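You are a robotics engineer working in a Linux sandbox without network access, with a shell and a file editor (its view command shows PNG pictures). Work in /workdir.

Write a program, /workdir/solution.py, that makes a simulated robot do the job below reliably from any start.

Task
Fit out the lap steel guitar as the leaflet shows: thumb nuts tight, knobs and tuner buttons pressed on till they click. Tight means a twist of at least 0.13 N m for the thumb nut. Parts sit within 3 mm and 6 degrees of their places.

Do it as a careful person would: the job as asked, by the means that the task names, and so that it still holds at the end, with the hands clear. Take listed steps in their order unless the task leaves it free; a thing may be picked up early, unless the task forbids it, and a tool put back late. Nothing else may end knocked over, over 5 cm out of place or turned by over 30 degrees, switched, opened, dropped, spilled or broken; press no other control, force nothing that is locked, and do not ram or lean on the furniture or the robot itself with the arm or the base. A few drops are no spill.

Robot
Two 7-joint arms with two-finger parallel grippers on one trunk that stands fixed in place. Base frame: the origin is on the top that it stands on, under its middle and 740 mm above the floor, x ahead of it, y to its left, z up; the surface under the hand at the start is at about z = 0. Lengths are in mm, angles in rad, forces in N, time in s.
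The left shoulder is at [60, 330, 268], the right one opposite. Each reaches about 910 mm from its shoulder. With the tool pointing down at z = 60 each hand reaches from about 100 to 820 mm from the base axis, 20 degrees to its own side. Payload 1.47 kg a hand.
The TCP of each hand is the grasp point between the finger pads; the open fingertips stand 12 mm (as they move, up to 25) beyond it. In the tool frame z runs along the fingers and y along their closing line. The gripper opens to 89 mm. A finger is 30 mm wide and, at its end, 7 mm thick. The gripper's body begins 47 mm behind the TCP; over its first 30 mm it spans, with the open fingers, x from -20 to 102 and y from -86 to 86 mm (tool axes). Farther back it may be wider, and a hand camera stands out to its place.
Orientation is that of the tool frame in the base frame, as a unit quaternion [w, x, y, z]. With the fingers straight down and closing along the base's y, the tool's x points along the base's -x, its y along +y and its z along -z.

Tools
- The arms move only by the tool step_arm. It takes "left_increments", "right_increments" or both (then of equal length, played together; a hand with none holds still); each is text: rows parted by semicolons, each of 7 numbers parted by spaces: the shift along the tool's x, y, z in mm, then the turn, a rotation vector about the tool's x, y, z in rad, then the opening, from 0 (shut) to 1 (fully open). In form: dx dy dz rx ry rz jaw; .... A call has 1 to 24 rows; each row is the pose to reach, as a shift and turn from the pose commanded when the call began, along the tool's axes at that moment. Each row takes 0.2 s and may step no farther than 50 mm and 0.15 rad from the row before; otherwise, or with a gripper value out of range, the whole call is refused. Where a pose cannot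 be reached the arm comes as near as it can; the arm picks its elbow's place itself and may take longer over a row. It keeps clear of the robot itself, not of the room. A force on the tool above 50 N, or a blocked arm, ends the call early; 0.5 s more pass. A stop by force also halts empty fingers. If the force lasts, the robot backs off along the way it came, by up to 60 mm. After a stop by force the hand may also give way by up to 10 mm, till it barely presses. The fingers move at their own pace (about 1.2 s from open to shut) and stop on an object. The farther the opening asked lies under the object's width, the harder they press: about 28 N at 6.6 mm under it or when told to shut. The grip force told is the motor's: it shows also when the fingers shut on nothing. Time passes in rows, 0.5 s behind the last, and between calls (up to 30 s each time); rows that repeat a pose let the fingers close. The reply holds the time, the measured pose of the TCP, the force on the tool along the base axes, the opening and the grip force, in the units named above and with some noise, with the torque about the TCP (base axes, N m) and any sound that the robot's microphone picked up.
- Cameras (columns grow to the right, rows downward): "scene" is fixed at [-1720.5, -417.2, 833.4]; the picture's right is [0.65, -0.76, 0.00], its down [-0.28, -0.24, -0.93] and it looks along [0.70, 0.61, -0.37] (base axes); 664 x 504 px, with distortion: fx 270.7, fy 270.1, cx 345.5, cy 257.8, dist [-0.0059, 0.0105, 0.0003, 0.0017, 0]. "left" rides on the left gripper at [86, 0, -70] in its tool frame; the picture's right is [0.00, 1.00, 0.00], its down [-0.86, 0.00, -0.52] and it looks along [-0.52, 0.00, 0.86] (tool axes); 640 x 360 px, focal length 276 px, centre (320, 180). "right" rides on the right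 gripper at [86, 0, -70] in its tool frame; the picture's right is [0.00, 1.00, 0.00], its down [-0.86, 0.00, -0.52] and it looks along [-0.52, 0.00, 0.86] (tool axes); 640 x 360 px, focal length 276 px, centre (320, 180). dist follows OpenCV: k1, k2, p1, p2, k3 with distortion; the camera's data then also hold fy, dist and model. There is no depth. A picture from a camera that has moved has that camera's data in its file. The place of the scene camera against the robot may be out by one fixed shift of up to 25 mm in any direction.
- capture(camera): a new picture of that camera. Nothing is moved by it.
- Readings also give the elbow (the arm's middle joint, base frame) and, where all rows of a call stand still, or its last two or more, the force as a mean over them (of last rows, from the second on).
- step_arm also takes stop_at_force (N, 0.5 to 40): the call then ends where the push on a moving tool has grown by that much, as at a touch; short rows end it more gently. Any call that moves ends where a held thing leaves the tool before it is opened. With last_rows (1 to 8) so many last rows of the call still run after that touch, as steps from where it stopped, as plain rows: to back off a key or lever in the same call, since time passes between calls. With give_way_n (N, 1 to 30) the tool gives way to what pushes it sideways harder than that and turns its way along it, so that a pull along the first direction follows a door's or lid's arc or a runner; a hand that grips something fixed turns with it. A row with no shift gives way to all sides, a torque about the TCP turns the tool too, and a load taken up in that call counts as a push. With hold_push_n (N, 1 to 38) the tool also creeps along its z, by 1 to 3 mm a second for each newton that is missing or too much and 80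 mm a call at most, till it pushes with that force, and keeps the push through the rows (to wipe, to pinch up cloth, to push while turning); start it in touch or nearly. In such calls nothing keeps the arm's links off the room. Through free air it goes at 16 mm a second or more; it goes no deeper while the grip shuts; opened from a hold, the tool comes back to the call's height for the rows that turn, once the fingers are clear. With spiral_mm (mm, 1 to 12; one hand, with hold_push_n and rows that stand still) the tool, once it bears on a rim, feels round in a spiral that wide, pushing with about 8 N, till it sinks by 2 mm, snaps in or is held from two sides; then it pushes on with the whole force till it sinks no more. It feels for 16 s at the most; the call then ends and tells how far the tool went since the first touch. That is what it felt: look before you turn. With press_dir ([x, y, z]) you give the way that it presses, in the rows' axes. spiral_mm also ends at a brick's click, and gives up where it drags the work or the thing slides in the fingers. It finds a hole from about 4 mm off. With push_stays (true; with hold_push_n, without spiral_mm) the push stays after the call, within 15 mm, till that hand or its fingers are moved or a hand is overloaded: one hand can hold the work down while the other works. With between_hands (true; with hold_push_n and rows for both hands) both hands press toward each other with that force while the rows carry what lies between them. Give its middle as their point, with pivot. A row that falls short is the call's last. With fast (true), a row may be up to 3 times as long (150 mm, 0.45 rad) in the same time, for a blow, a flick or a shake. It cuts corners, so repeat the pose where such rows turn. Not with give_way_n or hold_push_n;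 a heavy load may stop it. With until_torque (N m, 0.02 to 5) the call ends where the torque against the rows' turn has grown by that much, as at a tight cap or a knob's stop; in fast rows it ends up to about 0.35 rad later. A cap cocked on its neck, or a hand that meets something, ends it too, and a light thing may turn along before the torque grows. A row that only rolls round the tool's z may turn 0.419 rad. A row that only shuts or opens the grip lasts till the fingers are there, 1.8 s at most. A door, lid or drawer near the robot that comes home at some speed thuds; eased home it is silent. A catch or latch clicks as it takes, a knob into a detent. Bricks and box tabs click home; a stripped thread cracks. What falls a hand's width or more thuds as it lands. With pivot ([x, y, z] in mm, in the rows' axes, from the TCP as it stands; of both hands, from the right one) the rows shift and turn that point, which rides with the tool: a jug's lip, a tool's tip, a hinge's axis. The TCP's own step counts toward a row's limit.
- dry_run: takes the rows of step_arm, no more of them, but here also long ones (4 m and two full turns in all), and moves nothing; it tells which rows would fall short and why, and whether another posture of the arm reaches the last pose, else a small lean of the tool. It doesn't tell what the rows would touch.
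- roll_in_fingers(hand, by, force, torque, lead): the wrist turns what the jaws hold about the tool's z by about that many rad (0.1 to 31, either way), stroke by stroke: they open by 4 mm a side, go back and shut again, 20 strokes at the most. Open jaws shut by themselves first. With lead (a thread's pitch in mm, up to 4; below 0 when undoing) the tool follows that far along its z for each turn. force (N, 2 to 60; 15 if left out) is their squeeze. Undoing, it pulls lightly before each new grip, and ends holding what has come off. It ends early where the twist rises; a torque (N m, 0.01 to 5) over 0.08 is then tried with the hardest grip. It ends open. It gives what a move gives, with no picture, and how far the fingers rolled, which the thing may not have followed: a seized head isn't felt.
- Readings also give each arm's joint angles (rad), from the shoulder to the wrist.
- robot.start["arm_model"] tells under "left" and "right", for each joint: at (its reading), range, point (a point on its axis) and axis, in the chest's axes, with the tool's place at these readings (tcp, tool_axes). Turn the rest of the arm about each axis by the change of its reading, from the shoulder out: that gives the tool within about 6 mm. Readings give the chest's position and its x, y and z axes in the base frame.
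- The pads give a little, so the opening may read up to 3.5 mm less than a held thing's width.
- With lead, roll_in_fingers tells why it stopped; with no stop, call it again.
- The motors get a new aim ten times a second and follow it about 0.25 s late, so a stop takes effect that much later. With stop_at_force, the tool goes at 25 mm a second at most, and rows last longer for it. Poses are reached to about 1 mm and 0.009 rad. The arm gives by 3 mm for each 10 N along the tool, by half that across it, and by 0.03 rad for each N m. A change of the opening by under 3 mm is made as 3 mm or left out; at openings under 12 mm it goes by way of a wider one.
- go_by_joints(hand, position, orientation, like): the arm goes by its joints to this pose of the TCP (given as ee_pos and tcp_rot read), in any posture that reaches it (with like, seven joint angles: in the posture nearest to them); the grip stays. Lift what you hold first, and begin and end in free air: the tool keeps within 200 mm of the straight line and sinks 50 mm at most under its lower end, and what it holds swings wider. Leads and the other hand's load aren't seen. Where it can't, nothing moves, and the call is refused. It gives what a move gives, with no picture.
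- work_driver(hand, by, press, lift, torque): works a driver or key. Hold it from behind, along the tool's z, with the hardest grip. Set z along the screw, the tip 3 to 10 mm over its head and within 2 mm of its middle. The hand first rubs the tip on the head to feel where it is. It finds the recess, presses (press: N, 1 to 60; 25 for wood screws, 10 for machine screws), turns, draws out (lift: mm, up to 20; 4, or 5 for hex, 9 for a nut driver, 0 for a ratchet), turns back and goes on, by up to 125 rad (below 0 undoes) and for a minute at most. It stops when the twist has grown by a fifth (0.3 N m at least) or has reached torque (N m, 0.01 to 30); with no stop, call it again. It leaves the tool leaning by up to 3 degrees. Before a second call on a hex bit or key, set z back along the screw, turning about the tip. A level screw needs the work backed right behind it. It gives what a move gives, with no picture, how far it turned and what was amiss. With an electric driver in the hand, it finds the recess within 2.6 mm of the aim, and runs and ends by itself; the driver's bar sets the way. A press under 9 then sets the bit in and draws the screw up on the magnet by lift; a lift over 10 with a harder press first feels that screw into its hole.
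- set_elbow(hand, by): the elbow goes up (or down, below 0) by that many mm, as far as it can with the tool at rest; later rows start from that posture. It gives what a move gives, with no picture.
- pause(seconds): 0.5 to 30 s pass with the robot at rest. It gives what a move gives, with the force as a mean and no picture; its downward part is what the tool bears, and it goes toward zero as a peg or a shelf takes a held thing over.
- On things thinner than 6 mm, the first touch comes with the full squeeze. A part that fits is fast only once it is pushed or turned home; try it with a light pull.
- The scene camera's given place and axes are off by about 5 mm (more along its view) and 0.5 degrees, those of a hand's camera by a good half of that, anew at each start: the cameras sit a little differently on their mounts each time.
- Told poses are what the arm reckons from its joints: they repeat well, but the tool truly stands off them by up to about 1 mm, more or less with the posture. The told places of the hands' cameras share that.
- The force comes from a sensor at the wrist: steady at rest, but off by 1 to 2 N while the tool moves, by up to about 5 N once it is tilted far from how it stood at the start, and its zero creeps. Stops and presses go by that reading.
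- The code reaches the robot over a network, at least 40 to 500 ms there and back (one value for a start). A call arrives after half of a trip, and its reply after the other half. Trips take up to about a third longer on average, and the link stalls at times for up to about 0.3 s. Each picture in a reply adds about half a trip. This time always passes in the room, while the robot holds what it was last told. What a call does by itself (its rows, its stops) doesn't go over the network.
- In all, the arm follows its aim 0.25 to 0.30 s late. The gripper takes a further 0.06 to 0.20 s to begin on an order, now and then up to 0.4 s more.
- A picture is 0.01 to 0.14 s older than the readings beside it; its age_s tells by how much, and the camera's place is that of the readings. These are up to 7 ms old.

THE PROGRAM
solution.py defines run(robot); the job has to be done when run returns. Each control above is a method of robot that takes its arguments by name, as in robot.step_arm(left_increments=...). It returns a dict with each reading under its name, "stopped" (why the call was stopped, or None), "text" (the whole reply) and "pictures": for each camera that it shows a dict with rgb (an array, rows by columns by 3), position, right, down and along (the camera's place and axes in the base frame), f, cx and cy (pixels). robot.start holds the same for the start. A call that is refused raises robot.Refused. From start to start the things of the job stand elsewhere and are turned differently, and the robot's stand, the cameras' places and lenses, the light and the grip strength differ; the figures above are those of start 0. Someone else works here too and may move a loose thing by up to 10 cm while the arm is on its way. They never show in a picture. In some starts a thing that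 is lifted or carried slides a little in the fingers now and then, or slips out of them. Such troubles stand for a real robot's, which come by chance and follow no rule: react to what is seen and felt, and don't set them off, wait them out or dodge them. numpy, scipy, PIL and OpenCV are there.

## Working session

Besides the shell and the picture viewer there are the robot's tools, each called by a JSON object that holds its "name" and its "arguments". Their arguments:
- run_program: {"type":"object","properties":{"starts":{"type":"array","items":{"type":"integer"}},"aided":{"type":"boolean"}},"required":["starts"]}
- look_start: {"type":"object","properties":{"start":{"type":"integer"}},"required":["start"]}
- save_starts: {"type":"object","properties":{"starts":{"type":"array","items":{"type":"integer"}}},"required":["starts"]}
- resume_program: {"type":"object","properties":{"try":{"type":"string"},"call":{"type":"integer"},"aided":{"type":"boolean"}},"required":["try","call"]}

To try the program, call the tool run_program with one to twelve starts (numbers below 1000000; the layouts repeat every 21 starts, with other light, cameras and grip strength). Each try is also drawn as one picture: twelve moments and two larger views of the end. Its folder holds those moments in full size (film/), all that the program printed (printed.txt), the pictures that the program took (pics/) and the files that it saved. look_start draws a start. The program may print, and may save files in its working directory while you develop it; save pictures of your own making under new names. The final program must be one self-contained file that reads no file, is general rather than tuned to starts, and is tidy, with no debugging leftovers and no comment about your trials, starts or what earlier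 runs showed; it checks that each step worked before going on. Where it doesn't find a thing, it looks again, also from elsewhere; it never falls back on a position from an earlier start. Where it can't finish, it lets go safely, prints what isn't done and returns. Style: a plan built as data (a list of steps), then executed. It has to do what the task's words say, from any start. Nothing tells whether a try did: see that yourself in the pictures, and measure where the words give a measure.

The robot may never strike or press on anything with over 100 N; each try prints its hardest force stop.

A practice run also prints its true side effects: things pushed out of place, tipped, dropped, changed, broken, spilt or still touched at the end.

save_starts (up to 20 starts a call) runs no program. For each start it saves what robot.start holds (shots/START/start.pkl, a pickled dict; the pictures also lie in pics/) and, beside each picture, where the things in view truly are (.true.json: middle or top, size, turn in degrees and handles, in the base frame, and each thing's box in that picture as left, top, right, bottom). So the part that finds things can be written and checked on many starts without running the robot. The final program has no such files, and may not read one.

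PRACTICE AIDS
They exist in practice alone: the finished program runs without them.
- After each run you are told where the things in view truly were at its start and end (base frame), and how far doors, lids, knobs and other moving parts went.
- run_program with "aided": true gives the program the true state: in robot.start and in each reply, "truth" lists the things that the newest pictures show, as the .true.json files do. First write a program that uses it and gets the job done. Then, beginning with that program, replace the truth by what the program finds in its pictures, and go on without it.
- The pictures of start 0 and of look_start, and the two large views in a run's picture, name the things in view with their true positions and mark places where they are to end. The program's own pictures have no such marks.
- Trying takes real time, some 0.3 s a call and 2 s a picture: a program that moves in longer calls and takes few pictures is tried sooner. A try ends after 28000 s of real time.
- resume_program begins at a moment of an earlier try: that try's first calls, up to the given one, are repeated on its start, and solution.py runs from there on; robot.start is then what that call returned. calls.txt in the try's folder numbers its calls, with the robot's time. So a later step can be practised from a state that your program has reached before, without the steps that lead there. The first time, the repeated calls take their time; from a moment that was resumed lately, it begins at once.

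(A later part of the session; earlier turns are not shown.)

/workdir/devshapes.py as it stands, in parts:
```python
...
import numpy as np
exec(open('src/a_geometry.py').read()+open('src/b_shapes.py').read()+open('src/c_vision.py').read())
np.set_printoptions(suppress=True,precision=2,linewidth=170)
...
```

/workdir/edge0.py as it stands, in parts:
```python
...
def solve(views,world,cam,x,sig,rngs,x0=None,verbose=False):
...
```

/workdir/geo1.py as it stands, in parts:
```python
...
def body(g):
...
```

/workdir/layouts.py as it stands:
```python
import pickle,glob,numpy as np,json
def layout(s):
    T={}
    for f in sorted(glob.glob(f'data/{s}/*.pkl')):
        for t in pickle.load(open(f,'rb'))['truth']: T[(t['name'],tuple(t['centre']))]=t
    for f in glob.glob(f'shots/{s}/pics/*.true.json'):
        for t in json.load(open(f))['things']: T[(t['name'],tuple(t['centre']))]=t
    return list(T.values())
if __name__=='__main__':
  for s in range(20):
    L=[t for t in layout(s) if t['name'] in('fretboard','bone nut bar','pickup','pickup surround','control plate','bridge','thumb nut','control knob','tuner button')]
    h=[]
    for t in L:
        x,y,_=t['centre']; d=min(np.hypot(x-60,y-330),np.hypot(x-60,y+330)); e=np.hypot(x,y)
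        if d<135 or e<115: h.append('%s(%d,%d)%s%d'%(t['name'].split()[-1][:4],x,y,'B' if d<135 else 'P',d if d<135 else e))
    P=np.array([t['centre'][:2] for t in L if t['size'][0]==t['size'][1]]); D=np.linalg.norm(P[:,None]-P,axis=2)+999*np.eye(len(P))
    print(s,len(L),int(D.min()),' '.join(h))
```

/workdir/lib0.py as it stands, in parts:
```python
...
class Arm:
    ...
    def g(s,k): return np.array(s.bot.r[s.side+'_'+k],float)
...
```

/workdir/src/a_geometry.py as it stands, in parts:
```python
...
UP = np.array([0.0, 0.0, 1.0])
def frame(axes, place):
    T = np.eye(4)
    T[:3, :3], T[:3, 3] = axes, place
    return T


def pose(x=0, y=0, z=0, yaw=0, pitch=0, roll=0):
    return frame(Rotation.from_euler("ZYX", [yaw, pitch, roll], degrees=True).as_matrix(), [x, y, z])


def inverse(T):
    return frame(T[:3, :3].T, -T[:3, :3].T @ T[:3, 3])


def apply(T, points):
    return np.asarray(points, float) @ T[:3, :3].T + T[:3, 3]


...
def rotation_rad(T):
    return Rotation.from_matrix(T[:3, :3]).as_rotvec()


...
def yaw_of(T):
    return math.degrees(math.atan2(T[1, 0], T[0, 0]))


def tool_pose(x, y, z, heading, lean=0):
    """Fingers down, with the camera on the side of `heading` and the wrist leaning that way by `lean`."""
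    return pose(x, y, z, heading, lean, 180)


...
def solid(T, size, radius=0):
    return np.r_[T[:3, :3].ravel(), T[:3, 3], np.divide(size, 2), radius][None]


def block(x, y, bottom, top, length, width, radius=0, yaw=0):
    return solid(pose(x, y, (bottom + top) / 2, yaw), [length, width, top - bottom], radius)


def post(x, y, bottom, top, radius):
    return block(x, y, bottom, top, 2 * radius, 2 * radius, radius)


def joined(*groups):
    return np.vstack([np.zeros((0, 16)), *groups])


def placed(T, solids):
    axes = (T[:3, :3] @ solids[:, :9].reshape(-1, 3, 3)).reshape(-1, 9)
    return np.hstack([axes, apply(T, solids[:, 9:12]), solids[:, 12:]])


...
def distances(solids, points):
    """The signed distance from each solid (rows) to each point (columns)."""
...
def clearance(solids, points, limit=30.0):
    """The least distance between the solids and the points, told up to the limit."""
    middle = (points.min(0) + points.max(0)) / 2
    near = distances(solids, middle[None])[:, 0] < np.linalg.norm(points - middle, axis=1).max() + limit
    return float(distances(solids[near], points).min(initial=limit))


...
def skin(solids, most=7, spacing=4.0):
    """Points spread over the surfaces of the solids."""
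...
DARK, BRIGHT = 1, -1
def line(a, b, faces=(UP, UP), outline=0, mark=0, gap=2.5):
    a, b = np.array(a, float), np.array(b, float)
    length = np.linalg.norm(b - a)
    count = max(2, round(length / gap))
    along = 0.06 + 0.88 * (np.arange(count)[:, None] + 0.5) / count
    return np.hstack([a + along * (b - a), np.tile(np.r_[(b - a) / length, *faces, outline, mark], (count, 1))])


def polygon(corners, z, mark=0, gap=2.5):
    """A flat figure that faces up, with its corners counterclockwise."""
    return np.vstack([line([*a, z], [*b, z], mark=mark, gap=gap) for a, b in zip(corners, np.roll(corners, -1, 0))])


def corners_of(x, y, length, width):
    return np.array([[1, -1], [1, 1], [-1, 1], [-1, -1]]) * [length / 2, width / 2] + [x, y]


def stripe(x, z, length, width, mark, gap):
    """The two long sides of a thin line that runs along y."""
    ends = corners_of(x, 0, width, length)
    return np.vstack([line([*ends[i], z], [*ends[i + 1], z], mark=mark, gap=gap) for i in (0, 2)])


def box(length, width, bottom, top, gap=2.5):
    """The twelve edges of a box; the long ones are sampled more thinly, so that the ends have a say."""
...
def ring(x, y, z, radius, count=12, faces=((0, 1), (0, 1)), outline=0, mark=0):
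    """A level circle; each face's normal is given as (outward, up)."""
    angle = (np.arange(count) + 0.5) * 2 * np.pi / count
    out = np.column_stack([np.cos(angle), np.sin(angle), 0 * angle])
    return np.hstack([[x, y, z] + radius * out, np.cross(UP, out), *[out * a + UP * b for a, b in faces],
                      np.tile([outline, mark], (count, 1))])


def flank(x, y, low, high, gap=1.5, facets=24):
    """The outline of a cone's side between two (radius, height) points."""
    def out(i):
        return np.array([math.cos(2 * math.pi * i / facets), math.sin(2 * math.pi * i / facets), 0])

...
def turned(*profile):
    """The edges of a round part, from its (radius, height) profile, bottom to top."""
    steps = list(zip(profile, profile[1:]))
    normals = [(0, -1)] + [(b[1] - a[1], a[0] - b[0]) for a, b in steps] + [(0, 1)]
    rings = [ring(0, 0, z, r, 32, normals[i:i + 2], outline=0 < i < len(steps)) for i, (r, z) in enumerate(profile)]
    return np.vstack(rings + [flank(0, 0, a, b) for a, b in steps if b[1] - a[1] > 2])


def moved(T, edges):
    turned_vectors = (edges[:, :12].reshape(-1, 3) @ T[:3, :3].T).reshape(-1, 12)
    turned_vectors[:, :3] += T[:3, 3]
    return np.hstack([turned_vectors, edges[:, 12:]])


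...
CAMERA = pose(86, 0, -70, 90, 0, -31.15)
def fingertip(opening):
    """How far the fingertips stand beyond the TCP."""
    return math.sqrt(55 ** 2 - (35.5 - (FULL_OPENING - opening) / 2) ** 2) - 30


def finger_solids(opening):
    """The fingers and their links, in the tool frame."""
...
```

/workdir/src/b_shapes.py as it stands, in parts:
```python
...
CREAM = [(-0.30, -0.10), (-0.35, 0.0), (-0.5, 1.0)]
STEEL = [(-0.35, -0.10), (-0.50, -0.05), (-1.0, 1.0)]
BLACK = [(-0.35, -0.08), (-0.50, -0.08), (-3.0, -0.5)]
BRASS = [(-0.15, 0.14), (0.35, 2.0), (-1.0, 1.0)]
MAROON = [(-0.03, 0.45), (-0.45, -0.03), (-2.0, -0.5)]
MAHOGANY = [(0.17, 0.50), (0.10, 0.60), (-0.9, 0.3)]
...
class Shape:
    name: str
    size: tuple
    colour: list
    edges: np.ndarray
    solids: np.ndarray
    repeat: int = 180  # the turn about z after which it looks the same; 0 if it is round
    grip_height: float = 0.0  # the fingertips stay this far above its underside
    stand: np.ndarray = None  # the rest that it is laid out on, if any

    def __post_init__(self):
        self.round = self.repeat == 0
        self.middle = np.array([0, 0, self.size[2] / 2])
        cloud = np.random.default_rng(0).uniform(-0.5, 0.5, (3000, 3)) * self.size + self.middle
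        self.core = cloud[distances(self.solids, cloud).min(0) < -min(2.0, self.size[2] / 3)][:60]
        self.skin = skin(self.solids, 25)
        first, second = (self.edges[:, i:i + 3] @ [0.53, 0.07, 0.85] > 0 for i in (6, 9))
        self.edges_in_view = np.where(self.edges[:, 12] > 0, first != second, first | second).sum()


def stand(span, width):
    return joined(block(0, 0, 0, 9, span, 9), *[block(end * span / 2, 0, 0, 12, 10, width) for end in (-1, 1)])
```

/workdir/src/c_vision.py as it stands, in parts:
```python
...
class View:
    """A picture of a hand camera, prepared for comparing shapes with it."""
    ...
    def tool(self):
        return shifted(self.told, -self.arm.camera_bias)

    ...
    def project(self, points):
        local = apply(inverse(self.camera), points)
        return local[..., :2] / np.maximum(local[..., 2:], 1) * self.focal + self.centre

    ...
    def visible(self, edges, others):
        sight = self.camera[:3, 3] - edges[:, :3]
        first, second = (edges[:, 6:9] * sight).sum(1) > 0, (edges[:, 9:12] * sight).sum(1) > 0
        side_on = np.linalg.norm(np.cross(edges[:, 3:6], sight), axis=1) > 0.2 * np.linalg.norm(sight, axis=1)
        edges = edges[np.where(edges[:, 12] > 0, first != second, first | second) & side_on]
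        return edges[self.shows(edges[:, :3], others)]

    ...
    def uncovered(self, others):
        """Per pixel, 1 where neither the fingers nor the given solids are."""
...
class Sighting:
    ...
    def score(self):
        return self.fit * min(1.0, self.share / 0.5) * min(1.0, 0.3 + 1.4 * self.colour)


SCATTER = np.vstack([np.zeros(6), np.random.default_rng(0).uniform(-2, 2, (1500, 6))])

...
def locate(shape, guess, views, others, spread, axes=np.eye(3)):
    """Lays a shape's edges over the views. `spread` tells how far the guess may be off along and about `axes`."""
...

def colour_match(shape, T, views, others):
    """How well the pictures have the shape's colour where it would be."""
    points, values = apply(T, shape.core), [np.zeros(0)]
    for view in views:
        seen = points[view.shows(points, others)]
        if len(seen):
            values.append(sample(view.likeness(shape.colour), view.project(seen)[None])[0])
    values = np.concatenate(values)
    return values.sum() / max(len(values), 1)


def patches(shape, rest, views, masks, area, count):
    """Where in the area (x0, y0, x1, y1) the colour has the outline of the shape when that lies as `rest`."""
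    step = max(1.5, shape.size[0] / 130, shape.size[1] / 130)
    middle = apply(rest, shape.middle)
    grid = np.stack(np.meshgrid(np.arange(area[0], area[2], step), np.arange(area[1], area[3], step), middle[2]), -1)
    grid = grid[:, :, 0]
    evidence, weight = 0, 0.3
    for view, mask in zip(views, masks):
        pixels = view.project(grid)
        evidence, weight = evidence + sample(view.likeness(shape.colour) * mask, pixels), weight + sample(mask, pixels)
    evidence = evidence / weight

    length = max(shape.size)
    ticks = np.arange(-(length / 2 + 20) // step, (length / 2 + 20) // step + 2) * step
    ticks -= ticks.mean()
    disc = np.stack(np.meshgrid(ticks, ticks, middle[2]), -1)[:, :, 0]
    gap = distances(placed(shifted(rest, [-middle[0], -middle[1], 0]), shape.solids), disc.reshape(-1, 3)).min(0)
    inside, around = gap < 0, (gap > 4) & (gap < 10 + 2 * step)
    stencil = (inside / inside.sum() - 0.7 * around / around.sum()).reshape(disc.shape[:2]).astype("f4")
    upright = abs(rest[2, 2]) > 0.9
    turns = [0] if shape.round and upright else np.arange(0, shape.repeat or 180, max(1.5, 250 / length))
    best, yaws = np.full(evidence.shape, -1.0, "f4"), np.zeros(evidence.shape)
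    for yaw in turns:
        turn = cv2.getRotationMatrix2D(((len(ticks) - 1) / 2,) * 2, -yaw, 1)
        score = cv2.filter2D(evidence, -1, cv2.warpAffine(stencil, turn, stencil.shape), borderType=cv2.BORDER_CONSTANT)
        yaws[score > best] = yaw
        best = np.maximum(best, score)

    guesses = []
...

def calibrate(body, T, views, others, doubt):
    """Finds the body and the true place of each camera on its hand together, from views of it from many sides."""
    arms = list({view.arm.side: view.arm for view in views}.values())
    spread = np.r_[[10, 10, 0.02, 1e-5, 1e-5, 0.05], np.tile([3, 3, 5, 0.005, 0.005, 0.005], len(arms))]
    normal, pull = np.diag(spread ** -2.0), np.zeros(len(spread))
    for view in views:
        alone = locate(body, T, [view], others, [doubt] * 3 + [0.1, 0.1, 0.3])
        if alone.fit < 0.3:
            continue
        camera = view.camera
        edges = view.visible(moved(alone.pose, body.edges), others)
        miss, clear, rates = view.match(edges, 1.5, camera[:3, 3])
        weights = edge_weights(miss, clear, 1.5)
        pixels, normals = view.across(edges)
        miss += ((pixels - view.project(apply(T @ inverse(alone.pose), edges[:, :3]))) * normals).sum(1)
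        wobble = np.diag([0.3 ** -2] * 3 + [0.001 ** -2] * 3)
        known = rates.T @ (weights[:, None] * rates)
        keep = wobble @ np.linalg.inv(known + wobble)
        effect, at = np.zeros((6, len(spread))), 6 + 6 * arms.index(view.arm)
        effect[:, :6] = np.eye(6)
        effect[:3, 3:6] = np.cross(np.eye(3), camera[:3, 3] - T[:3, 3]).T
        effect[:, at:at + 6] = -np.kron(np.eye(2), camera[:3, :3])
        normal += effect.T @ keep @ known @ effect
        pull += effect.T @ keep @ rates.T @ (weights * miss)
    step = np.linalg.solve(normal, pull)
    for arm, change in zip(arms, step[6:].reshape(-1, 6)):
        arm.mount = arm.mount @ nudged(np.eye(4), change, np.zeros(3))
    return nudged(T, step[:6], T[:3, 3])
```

```bash
cd /workdir; cp src/b_shapes.py b_base.py; sed -i "s#open('src/b_shapes.py')#open('b_base.py')#" devshapes.py; cat >> src/b_shapes.py <<'E'


def holes(z, radius, xs, mark=0):
    return [ring(x, 0, z, radius, 12, mark=mark) for x in xs]


def fretboard_edges():
    frets = 212.5 - 578.5 * (1 - 2 ** (-np.arange(22) / 12))
    inlays = [(n, 0) for n in (3, 5, 7, 9, 15, 17, 19)] + [(12, -12.8), (12, 12.8)]
    diamond = np.array([[4.7, 0], [0, 10], [-4.7, 0], [0, -10]])
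    return [box(410, 58, 0, 6, 6), *holes(6, 3, (162.5, -147.5), DARK),
            *[stripe(x, 6, 54, 2.3, BRIGHT, 13) for x in frets[1:]],
            *[polygon(diamond + [(frets[n - 1] + frets[n]) / 2, y], 6, BRIGHT, 6) for n, y in inlays]]


def body_edges():
    side = np.array([(48, -380), (60, -378.4), (71, -372.3), (80, -362), (84, -347), (84, -208), (82.3, -192),
                     (78.8, -176), (63.5, -131), (45.7, -80), (40.6, -63), (37.7, -47), (36.6, -30), (34.2, 230),
                     (36.2, 245), (41.3, 268), (44, 283), (43.5, 355), (42.4, 368), (37.4, 377.5), (27, 380)])
    outline = np.vstack([side, side[::-1] * [-1, 1]])
    edges = [line([*a, z], [*b, z], ([b[1] - a[1], a[0] - b[0], 0], face), outline=1, gap=12)
             for a, b in zip(outline, np.roll(outline, -1, 0)) for z, face in ((39.5, UP), (0, -UP))]
    edges += [ring(x, -363.1, 40, 2, 8, mark=DARK) for x in STRINGS]
    edges += [polygon(corners_of(0, -273, 70.9, 22.7), 40), polygon(corners_of(0, 245, 58.6, 8.5), 40)]
    edges += [line([-15, y, 40], [15, y, 40]) for y in (271, 371)]
    edges += [flank(x, y, (2.55, 46), (2.55, 56), 2.5) for x, y in STUDS]
    for x, y in TUNERS:
        edges += [polygon(corners_of(x, y, 17.9, 20.1), 48), flank(x, y, (2.3, 52), (2.3, 57))]
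    for x, y in POTS:
        edges += [flank(x, y, (2.85, 45), (2.85, 52), 2), ring(x, y, 56.2, 1.85, 8)]
    for x, y in DOWELS:
        edges += [ring(x, y, 40, 2.75, 10, ((1, 0), (1, 0))), ring(x, y, 46, 1.85, 8)]
    return edges


STRINGS = range(-25, 26, 10)
DOWELS = [(0, 195), (0, -115)]
STUDS = [(-30, -337), (30, -337)]
POTS = [(64, -217), (64, -277)]
TUNERS = [(x, y) for x in (28, -28) for y in (357, 321, 285)]

BODY = Shape("body", (168, 760, 40), MAHOGANY, body_edges(),
             [block(0, -277, 0, 40, 168, 206, 35), block(0, 90, 0, 40, 73, 580), block(0, 320, 0, 40, 88, 120, 15),
              *[block(side * 36, -136, 0, 40, 54, 160, yaw=side * 19) for side in (-1, 1)],
              *[block(x, y, 40, 48, 18, 20) for x, y in TUNERS], *[post(x, y, 48, 60, 2.4) for x, y in TUNERS],
              *[post(x, y, 40, 60, 2.6) for x, y in STUDS], *[post(x, y, 40, 56, 2.9) for x, y in POTS],
              *[post(x, y, 40, 46, 2.8) for x, y in DOWELS]], repeat=360)
FRETBOARD = Shape("fretboard", (410, 58, 6), BLACK, fretboard_edges(), [block(0, 0, 0, 6, 410, 58)],
                  repeat=360, grip_height=1.2, stand=stand(260, 70))
NUT_BAR = Shape("bone nut bar", (58, 8, 23), CREAM,
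                [box(57.7, 7.9, 0.4, 22.8), *[stripe(0.96 * x, 23, 6, 1.1, DARK, 2) for x in STRINGS]],
                [block(0, 0, 0, 23, 58, 8)], grip_height=16.5)
PICKUP = Shape("pickup", (70, 22, 29), BLACK, [box(69, 21.2, 0.7, 28.4, 3), *holes(29.3, 2.7, STRINGS, BRIGHT)],
               [block(0, 0, 0, 29, 70, 22)], grip_height=17)
PLATE = Shape("control plate", (104, 28, 4), STEEL, [box(103.7, 27.7, 0.3, 3.9, 3), *holes(4, 3.35, (-30, 30))],
              [block(0, 0, 0, 4, 104, 28)], grip_height=0.7, stand=stand(70, 40))
SURROUND = Shape("pickup surround", (88, 42, 9), CREAM,
                 [box(87.7, 41.6, 0.5, 8.85, 3), polygon(corners_of(0, 0, 71.2, 23.4), 8.9, gap=3)],
                 [block(x, 0, 0, 9, 8.5, 42) for x in (-39.75, 39.75)]
                 + [block(0, y, 0, 9, 88, 9.5) for y in (-16.25, 16.25)], grip_height=2)
BRIDGE = Shape("bridge", (84, 26, 17), STEEL,
               [box(83.5, 25.7, 0.2, 12, 3), *holes(12, 3.1, (-30, 30)), polygon(corners_of(0, 0, 38.4, 9.7), 12)],
               [block(0, 0, 0, 12, 84, 26), block(0, 0, 12, 17, 39, 7)], grip_height=3)
THUMB_NUT = Shape("thumb nut", (18, 18, 14), BRASS,
                  [turned((9.05, 0.7), (9.05, 12.4), (8.5, 14)), *holes(14, 2.55, [0], DARK)],
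                  [post(0, 0, 0, 14, 9)], repeat=0, grip_height=7)
KNOB = Shape("control knob", (23, 23, 18), MAROON, [turned((11.45, 0), (11.5, 14.4), (10, 18))],
             [post(0, 0, 0, 18, 11.5)], repeat=0, grip_height=8)
BUTTON = Shape("tuner button", (16, 16, 19), CREAM, [turned((7.5, 0), (8, 4), (8, 15), (6.05, 19))],
               [post(0, 0, 0, 19, 8)], repeat=0, grip_height=8)

# The robot's own posts, and the room that is left to the leaflet and the other things behind and beside the body.
SHOULDERS = {"left": np.array([60.0, 330, 268]), "right": np.array([60.0, -330, 268])}
ROBOT = joined(*[post(x, y, 0, top, radius) for x, y, _ in SHOULDERS.values() for top, radius in ((330, 49), (9, 63))],
               post(0, 0, 0, 55, 50), post(0, 0, 55, 85, 42), block(-5, 0, 78, 108, 150, 56), post(0, 0, 108, 500, 25))
TABLE = block(0, 0, -50, 0, 3000, 3000)
KEEP_OUT = joined(solid(pose(100, 0, 0, pitch=28) @ pose(100, 0, 140), [200, 900, 320]),
                  *[block(-40, y, 0, 45, 150, 150) for y in (-525, 525)])
E
python - <<'E'
s=open('/workdir/src/b_shapes.py').read()
s=s.replace("""    edges: np.ndarray
    solids: np.ndarray
""","""    edges: list
    solids: list
""").replace("""        self.round = self.repeat == 0
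""","""        self.edges, self.solids = np.vstack(self.edges), joined(*self.solids)
        self.round = self.repeat == 0
""")
open('/workdir/src/b_shapes.py','w').write(s)
s=open('/workdir/src/c_vision.py').read()
s=s.replace("min(1.0, 0.3 + 1.4 * self.colour)","min(1.0, 0.5 + self.colour)")
s=s.replace('''def calibrate(''','''def lying_spread(shape, doubt):
    """The spread of a guess for a shape that lies flat and may be off by about `doubt` mm."""
    return [doubt, doubt, 0.05, 0.01, 0.01, 0.01 if shape.round else min(6.0, 120 * doubt / max(shape.size))]


def find(shape, views, others, area, rests, count=1, hints=()):
    """The best sightings of a shape in the area, where it may lie as any of `rests`, or near any of `hints`."""
    masks = [view.uncovered(others) for view in views]
    guesses = [guess for rest in rests for guess in patches(shape, rest, views, masks, area, count + 3)]
    if shape.repeat == 360:
        guesses += [guess @ pose(yaw=180) for guess in guesses]
    sightings = []
    for guess in [*hints, *guesses]:
        sighting = locate(shape, guess, views, others, lying_spread(shape, 2 + max(shape.size) / 80))
        sightings.append(locate(shape, sighting.pose, views, others, lying_spread(shape, 1.5)))
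    kept = []
    for sighting in sorted(sightings, key=lambda s: -s.score):
        taken = joined(others, *[placed(other.pose, shape.solids) for other in kept])
        if len(kept) < count and sighting.score > SURE and clearance(taken, apply(sighting.pose, shape.core)) > -0.5:
            kept.append(sighting)
    return kept


def calibrate(''')
s=s.replace("SCATTER = np","SURE = 0.3  # a sighting with a lower score is not believed\nSCATTER = np")
s=s.replace("np.arange(0, shape.repeat or 180, max","np.arange(0, 360 if shape is BODY else 180, max")
open('/workdir/src/c_vision.py','w').write(s)
E
cat > off.py <<'E'
# offline helpers
import numpy as np,pickle,glob,time,os,sys
exec(''.join(open(f).read() for f in sorted(glob.glob('src/[a-f]_*.py'))))
np.set_printoptions(suppress=True,precision=2,linewidth=170)
from layouts import layout
SH={s.name:s for s in(FRETBOARD,SURROUND,PICKUP,BRIDGE,PLATE,NUT_BAR,KNOB,THUMB_NUT,BUTTON)}
CAL=pickle.load(open('cal.pkl','rb'))
class Stub:
    def __init__(s,side): s.side=side; s.opening=88.8; s.camera_bias=np.zeros(3); s.mount=CAMERA.copy(); s.table_colour=np.float32([.28,.38,4.77]); s.b=[]
def load(f,arms):
    d=pickle.load(open(f,'rb')); a=arms[d.get('side') or ('left' if 'L' in f.split('/')[-1] else 'right')]; a.opening=d.get('opening',88.8); v=View(a,d['pic']); v.d=d; v.name=f
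    return v
def views_of(s,files):
    arms={k:Stub(k) for k in('left','right')}
    for k,a in arms.items(): a.mount,a.camera_bias,a.table_colour=CAL[s][1][k]
    return [load(f,arms) for f in files]
def truepose(t):
    yaw=t['yaw']+(90 if t['size'][1]>t['size'][0] else 0)+(180 if t['name']=='fretboard' else 0)
    return pose(*t['centre'][:2],t['foot_top_z'][0],yaw)
def draw(v,items,S=3,others=joined()):
    im=cv2.resize(v.d['pic']['rgb'][:,:,::-1],None,fx=S,fy=S,interpolation=cv2.INTER_CUBIC); im=(255*(im/255)**.75).astype('u1')
    for sh,T in items:
        for u in v.project(v.visible(moved(T,sh.edges),others)[:,:3]): cv2.circle(im,tuple(np.int32((u+.5)*S)),int(S>1),(0,255,0),-1)
    return im
E
cat > t_det.py <<'E'
from off import *
SURE=0.05; good={n:[] for n in SH}; bad={n:[] for n in SH}
for s in range(20):
    V=views_of(s,sorted(glob.glob(f'data/{s}/top*.pkl'))); L=layout(s); O=joined(ROBOT,placed(CAL[s][0],BODY.solids)); t0=time.time(); out=[]
    for n,sh in SH.items():
        tr=[truepose(t) for t in L if t['name']==n]; F=find(sh,V,O,(20,-560,420,620),[pose(z=0 if sh.stand is None else 12)],len(tr)+1)
        for i,f in enumerate(F):
            e=[np.linalg.norm(f.pose[:2,3]-T[:2,3]) for T in tr]; T=tr[np.argmin(e)]; a=0 if sh.round else (yaw_of(f.pose)-yaw_of(T)+sh.repeat/2)%sh.repeat-sh.repeat/2
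            ok=min(e)<2.5 and abs(a)<3; (good if ok else bad)[n].append((f.score,min(e),abs(a)))
            if ok!=(i<len(tr)) or (ok and f.score<.35) or(not ok and f.score>.25): out.append('%s#%d %s e%.1f a%.1f f%.2f s%.2f c%.2f'%(n,i,f.pose[:2,3].round(),min(e),a,f.fit,f.share,f.colour))
        if len(F)<len(tr): out.append(n+' missing')
        O=joined(O,*[placed(f.pose,joined(sh.solids,*([] if sh.stand is None else [placed(pose(z=-12),sh.stand)]))) for f in F[:len(tr)]])
    print(s,'%.1fs'%(time.time()-t0),out,flush=True)
for n in SH: g=np.array(good[n]); print(n,len(g),'score',np.percentile(g[:,0],[0,10,50]),'err',np.percentile(g[:,1],[50,100]),g[:,2].max().round(1),'bad',np.sort([b[0] for b in bad[n]])[-3:])
E
timeout 570 python t_det.py
```

```text
0 12.5s ['pickup surround#1 [ 259. -270.] e110.5 a-5.5 f0.40 s3.21 c0.52', 'bridge#1 [ 113. -131.] e200.4 a24.1 f0.32 s3.85 c0.85', 'bone nut bar#0 [359. 590.] e588.0 a-9.7 f0.67 s1.13 c0.95', 'bone nut bar#1 [298. 573.] e551.3 a-9.3 f0.52 s1.54 c0.95', 'tuner button#5 [132.  29.] e72.5 a0.0 f0.49 s2.88 c0.61', 'tuner button#6 [119.  68.] e41.9 a0.0 f0.40 s4.16 c0.48']
1 11.9s ['bridge#1 [106. -67.] e248.6 a-26.4 f0.32 s4.49 c0.97', 'bone nut bar#1 [362. 565.] e526.4 a-2.8 f0.63 s1.38 c0.85', 'tuner button#6 [359. 601.] e268.8 a0.0 f0.44 s1.01 c0.76']
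2 12.4s ['bridge#1 [ 151. -159.] e152.0 a-7.3 f0.33 s3.71 c0.95', 'bone nut bar#0 [360. 581.] e613.7 a17.0 f0.65 s1.11 c0.96', 'bone nut bar#1 [299. 574.] e587.2 a17.7 f0.44 s1.51 c0.96', 'tuner button#6 [138.  30.] e57.9 a0.0 f0.46 s2.90 c0.34']
3 12.6s ['bridge#1 [  88. -107.] e182.6 a3.2 f0.32 s3.77 c0.88', 'control knob#2 [  29. -513.] e487.5 a0.0 f0.33 s1.16 c0.89', 'tuner button#6 [311. 609.] e246.4 a0.0 f0.42 s1.01 c0.95']
4 13.1s ['pickup surround#1 [ 136. -162.] e81.3 a32.6 f0.37 s3.44 c0.57', 'bridge#1 [ 130. -149.] e155.1 a22.2 f0.32 s3.82 c0.89', 'bone nut bar#0 [362. 565.] e519.1 a14.2 f0.64 s1.42 c0.93', 'bone nut bar#1 [140.  95.] e0.5 a0.3 f0.70 s4.95 c0.37', 'tuner button#5 [353. 612.] e292.8 a0.0 f0.40 s1.01 c0.83', 'tuner button#6 [139. 117.] e79.2 a0.0 f0.41 s4.80 c0.47']
5 12.1s ['bridge#1 [112. -57.] e293.7 a-37.8 f0.31 s3.59 c0.97', 'bone nut bar#1 [362. 565.] e544.0 a12.6 f0.60 s1.26 c0.92', 'tuner button#6 [355. 601.] e253.4 a0.0 f0.42 s1.01 c0.91']
6 11.6s ['bone nut bar#0 [361. 574.] e527.1 a35.3 f0.64 s1.30 c0.94', 'bone nut bar#1 [299. 573.] e506.1 a35.7 f0.48 s1.67 c0.97', 'tuner button#6 [354. 612.] e297.7 a0.0 f0.40 s0.92 c0.85']
7 10.9s ['bone nut bar#0 [311. 524.] e572.0 a-16.3 f0.62 s1.92 c0.92', 'bone nut bar#1 [251. 524.] e551.0 a-17.3 f0.42 s2.00 c0.68', 'control knob#2 [319. 609.] e670.8 a0.0 f0.33 s1.07 c1.00', 'tuner button#6 [77. 17.] e74.9 a0.0 f0.47 s3.36 c0.56']
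8 11.4s ['pickup surround#1 [  84. -125.] e171.1 a21.5 f0.38 s3.67 c0.54', 'bone nut bar#1 [364. 460.] e508.5 a-9.1 f0.56 s1.84 c0.92', 'tuner button#5 [354. 512.] e405.4 a0.0 f0.42 s1.72 c0.82', 'tuner button#6 [365. 444.] e361.8 a0.0 f0.35 s1.73 c0.94']
9 11.2s ['bone nut bar#0 [311. 525.] e521.0 a-0.4 f0.62 s1.92 c0.86', 'bone nut bar#1 [91. 52.] e1.2 a-2.7 f0.69 s3.55 c0.28', 'control knob#2 [319. 610.] e614.0 a0.0 f0.36 s1.12 c1.00', 'thumb nut missing', 'tuner button#4 [85. 74.] e61.4 a0.0 f0.47 s3.83 c0.36', 'tuner button#5 [304. 562.] e368.6 a0.0 f0.34 s1.60 c0.88']
10 10.9s ['bridge#1 [ 169. -247.] e153.0 a-3.4 f0.35 s2.66 c0.82', 'bone nut bar#1 [362. 461.] e541.0 a6.2 f0.56 s1.84 c0.94', 'control knob#2 [110. 598.] e711.9 a0.0 f0.32 s1.30 c0.95', 'tuner button#3 [358. 496.] e322.5 a0.0 f0.40 s1.73 c0.89', 'tuner button#4 [353. 511.] e332.1 a0.0 f0.40 s1.72 c0.89', 'tuner button#5 [360. 463.] e298.1 a0.0 f0.38 s1.73 c0.88', 'tuner button#6 [363. 443.] e284.5 a0.0 f0.36 s1.73 c0.86']
11 11.0s ['pickup surround#1 [ 162. -150.] e89.1 a18.0 f0.34 s4.32 c0.61', 'bridge#1 [ 158. -148.] e158.5 a6.6 f0.31 s4.27 c0.97', 'bone nut bar#1 [358. 590.] e657.5 a-1.6 f0.68 s1.14 c0.97', 'tuner button#6 [352. 612.] e425.6 a0.0 f0.43 s1.01 c0.76']
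12 9.6s ['pickup surround#1 [ 138. -258.] e77.3 a21.0 f0.36 s2.38 c0.59', 'bridge#1 [ 140. -264.] e157.6 a6.8 f0.33 s2.44 c0.83', 'bone nut bar#1 [361. 470.] e537.0 a-8.9 f0.61 s1.80 c0.86', 'control knob#2 [ 61. 559.] e683.0 a0.0 f0.42 s1.91 c0.99', 'tuner button#3 [354. 501.] e332.0 a0.0 f0.42 s1.73 c0.87', 'tuner button#4 [364. 443.] e296.7 a0.0 f0.41 s1.76 c0.92', 'tuner button missing']
13 10.9s ['bridge#1 [ 105. -124.] e324.4 a12.5 f0.31 s3.43 c0.83', 'bone nut bar#1 [360. 490.] e555.2 a2.0 f0.46 s1.67 c0.97', 'tuner button#4 [355. 513.] e299.6 a0.0 f0.39 s1.72 c0.91', 'tuner button#5 [357. 499.] e289.6 a0.0 f0.38 s1.73 c0.93', 'tuner button#6 [366. 437.] e249.3 a0.0 f0.35 s1.75 c0.87']
14 11.4s ['pickup surround#1 [ 106. -228.] e123.8 a14.5 f0.34 s1.87 c0.57', 'bridge#1 [ 115. -225.] e183.1 a-5.4 f0.32 s1.88 c0.78', 'bone nut bar#0 [360. 471.] e530.2 a-19.0 f0.63 s1.80 c0.84', 'bone nut bar#1 [300. 456.] e495.3 a-19.0 f0.45 s1.88 c0.92', 'tuner button#3 [140.   3.] e56.1 a0.0 f0.43 s3.17 c0.87', 'tuner button#4 [353. 512.] e401.0 a0.0 f0.43 s1.57 c0.81', 'tuner button#5 [152. -16.] e66.6 a0.0 f0.33 s3.13 c0.87']
15 11.6s ['bridge#1 [ 159. -133.] e199.8 a25.7 f0.33 s4.56 c0.91', 'bone nut bar#0 [361. 572.] e551.9 a40.2 f0.62 s1.27 c0.92', 'bone nut bar#1 [299. 574.] e534.4 a41.5 f0.48 s1.54 c0.93', 'tuner button#5 [353. 613.] e309.3 a0.0 f0.43 s0.93 c0.77']
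16 11.3s ['pickup surround#1 [ 108. -222.] e117.4 a0.1 f0.38 s1.70 c0.57', 'bridge#1 [ 104. -228.] e224.8 a-15.3 f0.30 s1.70 c0.97', 'bone nut bar#0 [361. 471.] e569.0 a8.1 f0.60 s1.80 c0.84', 'bone nut bar#1 [149. -58.] e0.5 a0.3 f0.75 s4.23 c0.30', 'control knob#2 [112. 598.] e694.5 a0.0 f0.34 s1.21 c0.96', 'tuner button#4 [147. -36.] e37.3 a0.0 f0.50 s2.95 c0.36', 'tuner button#5 [353. 511.] e402.7 a0.0 f0.40 s1.57 c0.77']
17 12.9s ['pickup surround#1 [  96. -174.] e156.9 a-20.3 f0.36 s3.24 c0.59', 'bridge#1 [  96. -165.] e293.6 a-18.8 f0.33 s3.39 c0.94', 'bone nut bar#0 [359. 485.] e592.7 a21.0 f0.61 s1.80 c0.94', 'bone nut bar#1 [297. 475.] e562.1 a22.0 f0.43 s1.89 c0.94', 'tuner button#5 [364. 443.] e238.5 a0.0 f0.41 s1.75 c0.91']
18 12.3s ['bridge#1 [ 110. -204.] e179.2 a-6.2 f0.32 s2.12 c0.93', 'bone nut bar#0 [310. 530.] e548.5 a3.8 f0.64 s1.92 c0.92', 'bone nut bar#1 [101.  21.] e5.1 a-12.7 f0.41 s3.66 c0.48', 'control knob#2 [316. 610.] e689.6 a0.0 f0.37 s1.04 c0.99', 'tuner button#4 [317. 493.] e377.9 a0.0 f0.33 s1.73 c0.67', 'tuner button#5 [93. 27.] e80.5 a0.0 f0.31 s3.57 c0.66']
19 12.6s ['bridge#1 [ 111. -225.] e288.6 a15.6 f0.33 s1.88 c0.73', 'bone nut bar#0 [359. 387.] e543.6 a-9.8 f0.64 s2.40 c0.94', 'bone nut bar#1 [299. 371.] e510.4 a-9.4 f0.45 s3.32 c0.91', 'control knob#2 [ 35. 464.] e684.1 a0.0 f0.32 s1.69 c0.73', 'tuner button#5 [ 164. -105.] e43.6 a0.0 f0.47 s4.82 c0.90', 'tuner button#6 [ 171. -126.] e59.4 a0.0 f0.41 s4.86 c0.89']
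fretboard 20 score [0.58 0.62 0.72] err [0.43 1.12] 0.1 bad []
pickup surround 20 score [0.7  0.75 0.81] err [0.51 1.63] 0.5 bad [0.38 0.38 0.4 ]
pickup 20 score [0.71 0.75 0.81] err [0.51 1.12] 0.7 bad []
bridge 20 score [0.55 0.57 0.65] err [0.74 1.92] 0.5 bad [0.33 0.33 0.35]
control plate 20 score [0.62 0.65 0.7 ] err [0.55 1.56] 1.0 bad []
bone nut bar 11 score [0.54 0.54 0.64] err [0.53 1.2 ] 2.7 bad [0.65 0.67 0.68]
control knob 40 score [0.52 0.74 0.81] err [0.56 1.38] 0.0 bad [0.36 0.37 0.42]
thumb nut 39 score [0.59 0.66 0.74] err [0.55 2.02] 0.0 bad []
tuner button 97 score [0.57 0.65 0.73] err [0.57 1.55] 0.0 bad [0.47 0.47 0.49]
```

```bash
cd /workdir; python - <<'E'
s=open('/workdir/src/b_shapes.py').read()
s=s.replace("""        self.core = cloud[distances(self.solids, cloud).min(0) < -min(2.0, self.size[2] / 3)][:60]
""","""        self.core = cloud[distances(self.solids, cloud).min(0) < -1.2][:250]
""")
open('/workdir/src/b_shapes.py','w').write(s)
s=open('/workdir/src/c_vision.py').read()
s=s.replace("""    points, values = apply(T, shape.core), [np.zeros(0)]
""","""    points, values = top_layer(shape, T), [np.zeros(0)]
""")
s=s.replace("def colour_match(",'''def top_layer(shape, T):
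    """Points just under the surface that is up when the shape lies at T."""
    points = apply(T, shape.core)
    return points[np.argsort(-points[:, 2])[:50]]


def colour_match(''')
s=s.replace("""    middle = apply(rest, shape.middle)
    grid""","""    middle = np.r_[apply(rest, shape.middle)[:2], np.median(top_layer(shape, rest)[:, 2])]
    grid""")
s=s.replace("np.arange(area[1], area[3], step), middle[2]), -1)","np.arange(area[1], area[3], step), middle[2] + 2), -1)")
open('/workdir/src/c_vision.py','w').write(s)
s=open('t_det.py').read().replace("O=joined(ROBOT,placed(CAL[s][0],BODY.solids))","O=joined(ROBOT,placed(CAL[s][0],joined(BODY.solids,KEEP_OUT[1:])))").replace("(not ok and f.score>.25)","(not ok and f.score>.42)")
open('t_det.py','w').write(s)
E
timeout 570 python t_det.py
```

```text
0 13.1s ['pickup surround#1 [ 267. -270.] e113.0 a-5.7 f0.47 s2.45 c0.85']
1 13.0s []
2 13.2s []
3 12.5s []
4 13.1s []
5 11.6s []
6 12.4s []
7 12.4s ['pickup surround#1 [  70. -135.] e112.6 a6.3 f0.45 s3.48 c0.47']
8 13.3s []
9 12.8s ['thumb nut missing']
10 12.8s []
11 12.9s []
12 12.5s []
13 13.7s []
14 13.2s []
15 12.6s []
16 12.3s []
17 12.5s []
18 12.3s ['tuner button missing']
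19 12.3s []
fretboard 20 score [0.58 0.62 0.72] err [0.43 1.12] 0.1 bad []
pickup surround 20 score [0.7  0.75 0.81] err [0.51 1.62] 0.5 bad [0.41 0.44 0.47]
pickup 20 score [0.73 0.75 0.81] err [0.51 1.12] 0.7 bad []
bridge 20 score [0.55 0.57 0.65] err [0.74 1.93] 0.5 bad [0.33 0.33 0.33]
control plate 20 score [0.62 0.65 0.7 ] err [0.55 1.56] 1.0 bad []
bone nut bar 20 score [0.54 0.65 0.72] err [0.51 1.04] 0.7 bad []
control knob 40 score [0.52 0.74 0.81] err [0.55 1.38] 0.0 bad [0.32 0.33 0.4 ]
thumb nut 39 score [0.59 0.66 0.74] err [0.54 2.01] 0.0 bad []
tuner button 119 score [0.5  0.65 0.74] err [0.59 1.54] 0.0 bad []
```

```bash
cd /workdir; cat > src/d_arm.py <<'E'


# -------------------------------------------------------------------------------------------------------- arms

STIFFNESS = 2.3  # N for each mm that the tool is commanded into a surface below it


class Trouble(Exception):
    """A step went wrong in a way that a fresh look and another try may mend."""


class Chain:
    """The joints of one arm, as the robot describes them at the start."""

    def __init__(self, start, side):
        model = start["arm_model"][side]
        chest = frame(np.array(start["chest axes"]).T, start["chest position"])
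        self.sign = 1 if side == "right" else -1
        self.zero, (self.low, self.high) = np.array(model["at"]), np.array(model["range"]).T
        self.points, self.axes = apply(chest, model["point"]), np.array(model["axis"]) @ chest[:3, :3].T
        self.tool = chest @ frame(Rotation.from_matrix(np.array(model["tool_axes"]).T).as_matrix(), model["tcp"])
        self.shoulder = self.points[0]

    def forward(self, joints):
        """The tool's pose, and a point on the axis and the axis of each joint."""
        T, points, axes = np.eye(4), [], []
        turns = Rotation.from_rotvec(self.axes * (joints - self.zero)[:, None]).as_matrix()
        for point, axis, turn in zip(self.points, self.axes, turns):
            points.append(T[:3, :3] @ point + T[:3, 3])
            axes.append(T[:3, :3] @ axis)
            T = T @ frame(turn, point - turn @ point)
        return T @ self.tool, np.array(points), np.array(axes)

    def posture(self, tool):
        """The elbow-up joint angles for a tool pose, or None where they are out of range."""
        wrist = apply(tool, [0, 0, -247]) - self.shoulder
        bearing = math.atan2(wrist[1], wrist[0])
        joints = np.array([self.sign * bearing, -0.2, 0, 2.2, 0, 1.1,
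                           self.sign * (bearing - math.radians(yaw_of(tool)))])
        for _ in range(25):
            T, points, axes = self.forward(joints)
            error = np.r_[(tool[:3, 3] - T[:3, 3]) / 300, rotation_rad(tool @ inverse(T))]
            if np.abs(error).max() < 1e-3:
                joints = (joints + 3) % (2 * np.pi) - 3
                return joints if (joints > self.low + 0.1).all() and (joints < self.high - 0.05).all() else None
            rates = np.vstack([np.cross(axes, T[:3, 3] - points).T / 300, axes.T]) * [1, 1, 0, 1, 1, 1, 1]
            step = rates.T @ np.linalg.solve(rates @ rates.T + 1e-3 * np.eye(6), error)
            joints += step * min(1, 0.5 / np.abs(step).max())
        return None
E
cat > t.py <<'E'
from off import *
st=pickle.load(open('shots/5/start.pkl','rb'))
import lib0
for side in('left','right'):
  c=Chain(st,side); sh=SHOULDERS[side]
  for az,d,lean,z in[(0,215,0,9),(0,180,0,9),(0,98,15,9),(0,84,25,9),(0,84,35,9),(30,80,30,9),(50,76,30,9),(70,72,30,9),(0,94,30,30),(0,130,10,9),(0,150,5,9),(0,215,0,120),(0,150,0,120)]:
    az*=c.sign; T=tool_pose(sh[0]+d*math.cos(math.radians(az)),sh[1]+d*math.sin(math.radians(az)),z,az,lean)@pose(z=-fingertip(16)); t=time.time(); q=c.posture(T); t=time.time()-t
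    H=apply(T,skin(joined(finger_solids(26),PALM)))
    print(side,az,d,lean,z,q,lib0.posture(side,T[:3,3],T[:3,:3]) is not None,'col %.1f'%clearance(ROBOT[[0,2]],H,99),'flange %.1f'%clearance(ROBOT[[1,3]],H,99),'wrist %.0f'%np.linalg.norm(apply(T,[0,0,-247])-sh),len(H),'%.1fms'%(t*1e3))
E
python t.py; grep -rh "out of reach\|fall short" runs/01[3-8]*/printed.txt | cut -c1-260 | sort | uniq -c | sort -rn | head -12; head -c 1500 runs/016_start0/printed.txt
```

```text
left 0 215 0 9 None True col 99.0 flange 99.0 wrist 215 2068 1.1ms
left 0 180 0 9 None False col 73.0 flange 99.0 wrist 180 2068 0.9ms
left 0 98 15 9 None False col 21.4 flange 21.9 wrist 168 2068 0.8ms
left 0 84 25 9 None False col 22.7 flange 10.8 wrist 199 2068 0.9ms
left 0 84 35 9 [-0.   -0.25  0.    3.01 -0.    0.99 -0.  ] True col 24.0 flange 13.2 wrist 243 2068 0.8ms
left -30 80 30 9 [ 0.52 -0.41  0.    3.1  -0.    0.97 -0.  ] True col 19.3 flange 9.3 wrist 217 2068 0.9ms
left -50 76 30 9 None True col 15.4 flange 7.6 wrist 213 2068 0.9ms
left -70 72 30 9 None True col 11.5 flange 5.4 wrist 209 2068 0.8ms
left 0 94 30 30 [-0.   -0.45  0.    3.04 -0.    1.08 -0.  ] True col 33.1 flange 34.4 wrist 230 2068 0.8ms
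left 0 130 10 9 None False col 43.0 flange 53.1 wrist 177 2068 0.7ms
left 0 150 5 9 None False col 52.8 flange 72.7 wrist 174 2068 0.7ms
left 0 215 0 120 [-0.   -0.9   0.    2.98  0.    1.06 -0.  ] True col 99.0 flange 99.0 wrist 248 2068 0.9ms
left 0 150 0 120 None True col 43.0 flange 99.0 wrist 195 2068 0.9ms
right 0 215 0 9 None True col 99.0 flange 99.0 wrist 215 2068 0.9ms
right 0 180 0 9 None False col 73.0 flange 99.0 wrist 180 2068 0.9ms
right 0 98 15 9 None False col 21.4 flange 21.9 wrist 168 2068 0.9ms
right 0 84 25 9 None False col 22.7 flange 10.8 wrist 199 2068 0.9ms
right 0 84 35 9 [ 0.   -0.25  0.    3.01  0.    0.99  0.  ] True col 24.0 flange 13.2 wrist 243 2068 0.8ms
right 30 80 30 9 [ 0.52 -0.41  0.    3.1   0.    0.97  0.  ] True col 19.3 flange 9.3 wrist 217 2068 0.8ms
right 50 76 30 9 None True col 15.4 flange 7.6 wrist 213 2068 0.9ms
right 70 72 30 9 None True col 11.5 flange 5.4 wrist 209 2068 0.9ms
right 0 94 30 30 [ 0.   -0.45  0.    3.04  0.    1.08  0.  ] True col 33.1 flange 34.4 wrist 230 2068 0.9ms
right 0 130 10 9 None False col 43.0 flange 53.1 wrist 177 2068 0.7ms
right 0 150 5 9 None False col 52.8 flange 72.7 wrist 174 2068 0.7ms
right 0 215 0 120 [ 0.   -0.9   0.    2.98 -0.    1.06  0.  ] True col 99.0 flange 99.0 wrist 248 2068 0.9ms
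right 0 150 0 120 None True col 43.0 flange 99.0 wrist 195 2068 0.9ms
      1 move: left hand out of reach, approached as far as the arm can: row 2 (row 2: the arm would meet the robot's body; short by 21.0 mm and 0.0 rad)
      1 move: left hand out of reach, approached as far as the arm can: row 1 (row 1: the arm would meet the robot's body; short by 4.0 mm and 0.0 rad)
      1 move: left hand out of reach, approached as far as the arm can: row 1 (row 1: the arm would meet the robot's body; short by 19.0 mm and 0.0 rad)
      1 left hand would fall short: row 1 (row 1: the arm would meet the robot's body; short by 26.0 mm and 0.087 rad; no clear posture reaches the last pose from here)
      1 b3 left hand would fall short: row 1, 2 (row 1: the arm would meet the robot's body; short by 21.0 mm and 0.0 rad; no clear posture reaches the last pose from here; it does with the tool turned by [0.052, -0.244, -0.087] rad about the base axes)
left 0 0 0 first bad d 160 False (row 3: joint 4 at its end (1 is at the shoulder); short by 20.0 mm an [ 1.08 -1.02  0.02  3.    0.02  1.16 -0.01]
left 0 15 0 first bad d 100 False (row 11: the arm would meet the robot's body; short by 4.0 mm and 0.0  [ 1.07 -0.64  0.03  2.79  0.01  1.25 -0.01]
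left 0 25 0 first bad d 80 False (row 15: the arm would meet the robot's body; short by 5.0 mm and 0.0  [ 1.06 -0.43  0.04  2.65  0.01  1.35 -0.01]
left 0 30 0 first bad d 75 False (row 16: the arm would meet the robot's body; short by 4.0 mm and 0.0  [ 1.06 -0.32  0.04  2.58  0.01  1.4  -0.01]
left 0 35 0 first bad d 70 False (row 17: the arm would meet the robot's body; short by 8.0 mm and 0.0  [ 1.06 -0.22  0.04  2.52  0.01  1.46 -0.  ]
left 0 40 0 first bad d 70 False (row 17: the arm would meet the robot's body; short by 6.0 mm and 0.0  [ 1.06 -0.14  0.04  2.46  0.    1.51 -0.  ]
left 0 35 -20 first bad d 70 False (row 17: the arm would meet the robot's body; short by 6.0 mm and 0.0  [ 1.21 -0.24  0.04  2.54 -0.11  1.45 -0.16]
left 0 35 20 first bad d 80 False (row 15: the arm would meet the robot's body; short by 4.0 mm and 0.0  [ 0.93 -0.24  0.02  2.54  0.12  1.45  0.15]
left 0 35 -40 first bad d 80 False (row 15: the arm would meet the robot's body; short by 3.0 mm and 0.0  [ 1.36 -0.3   0.04  2.6  -0.22  1.42 -0.31]
left 0 35 40 first bad d 85 False (row 14: the arm would meet the robot's body; short by 5.0 mm and 0.0  [ 0.78 -0.3   0.02  2.6   0.23  1.42  0.3 ]
left 0 25 -45
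```

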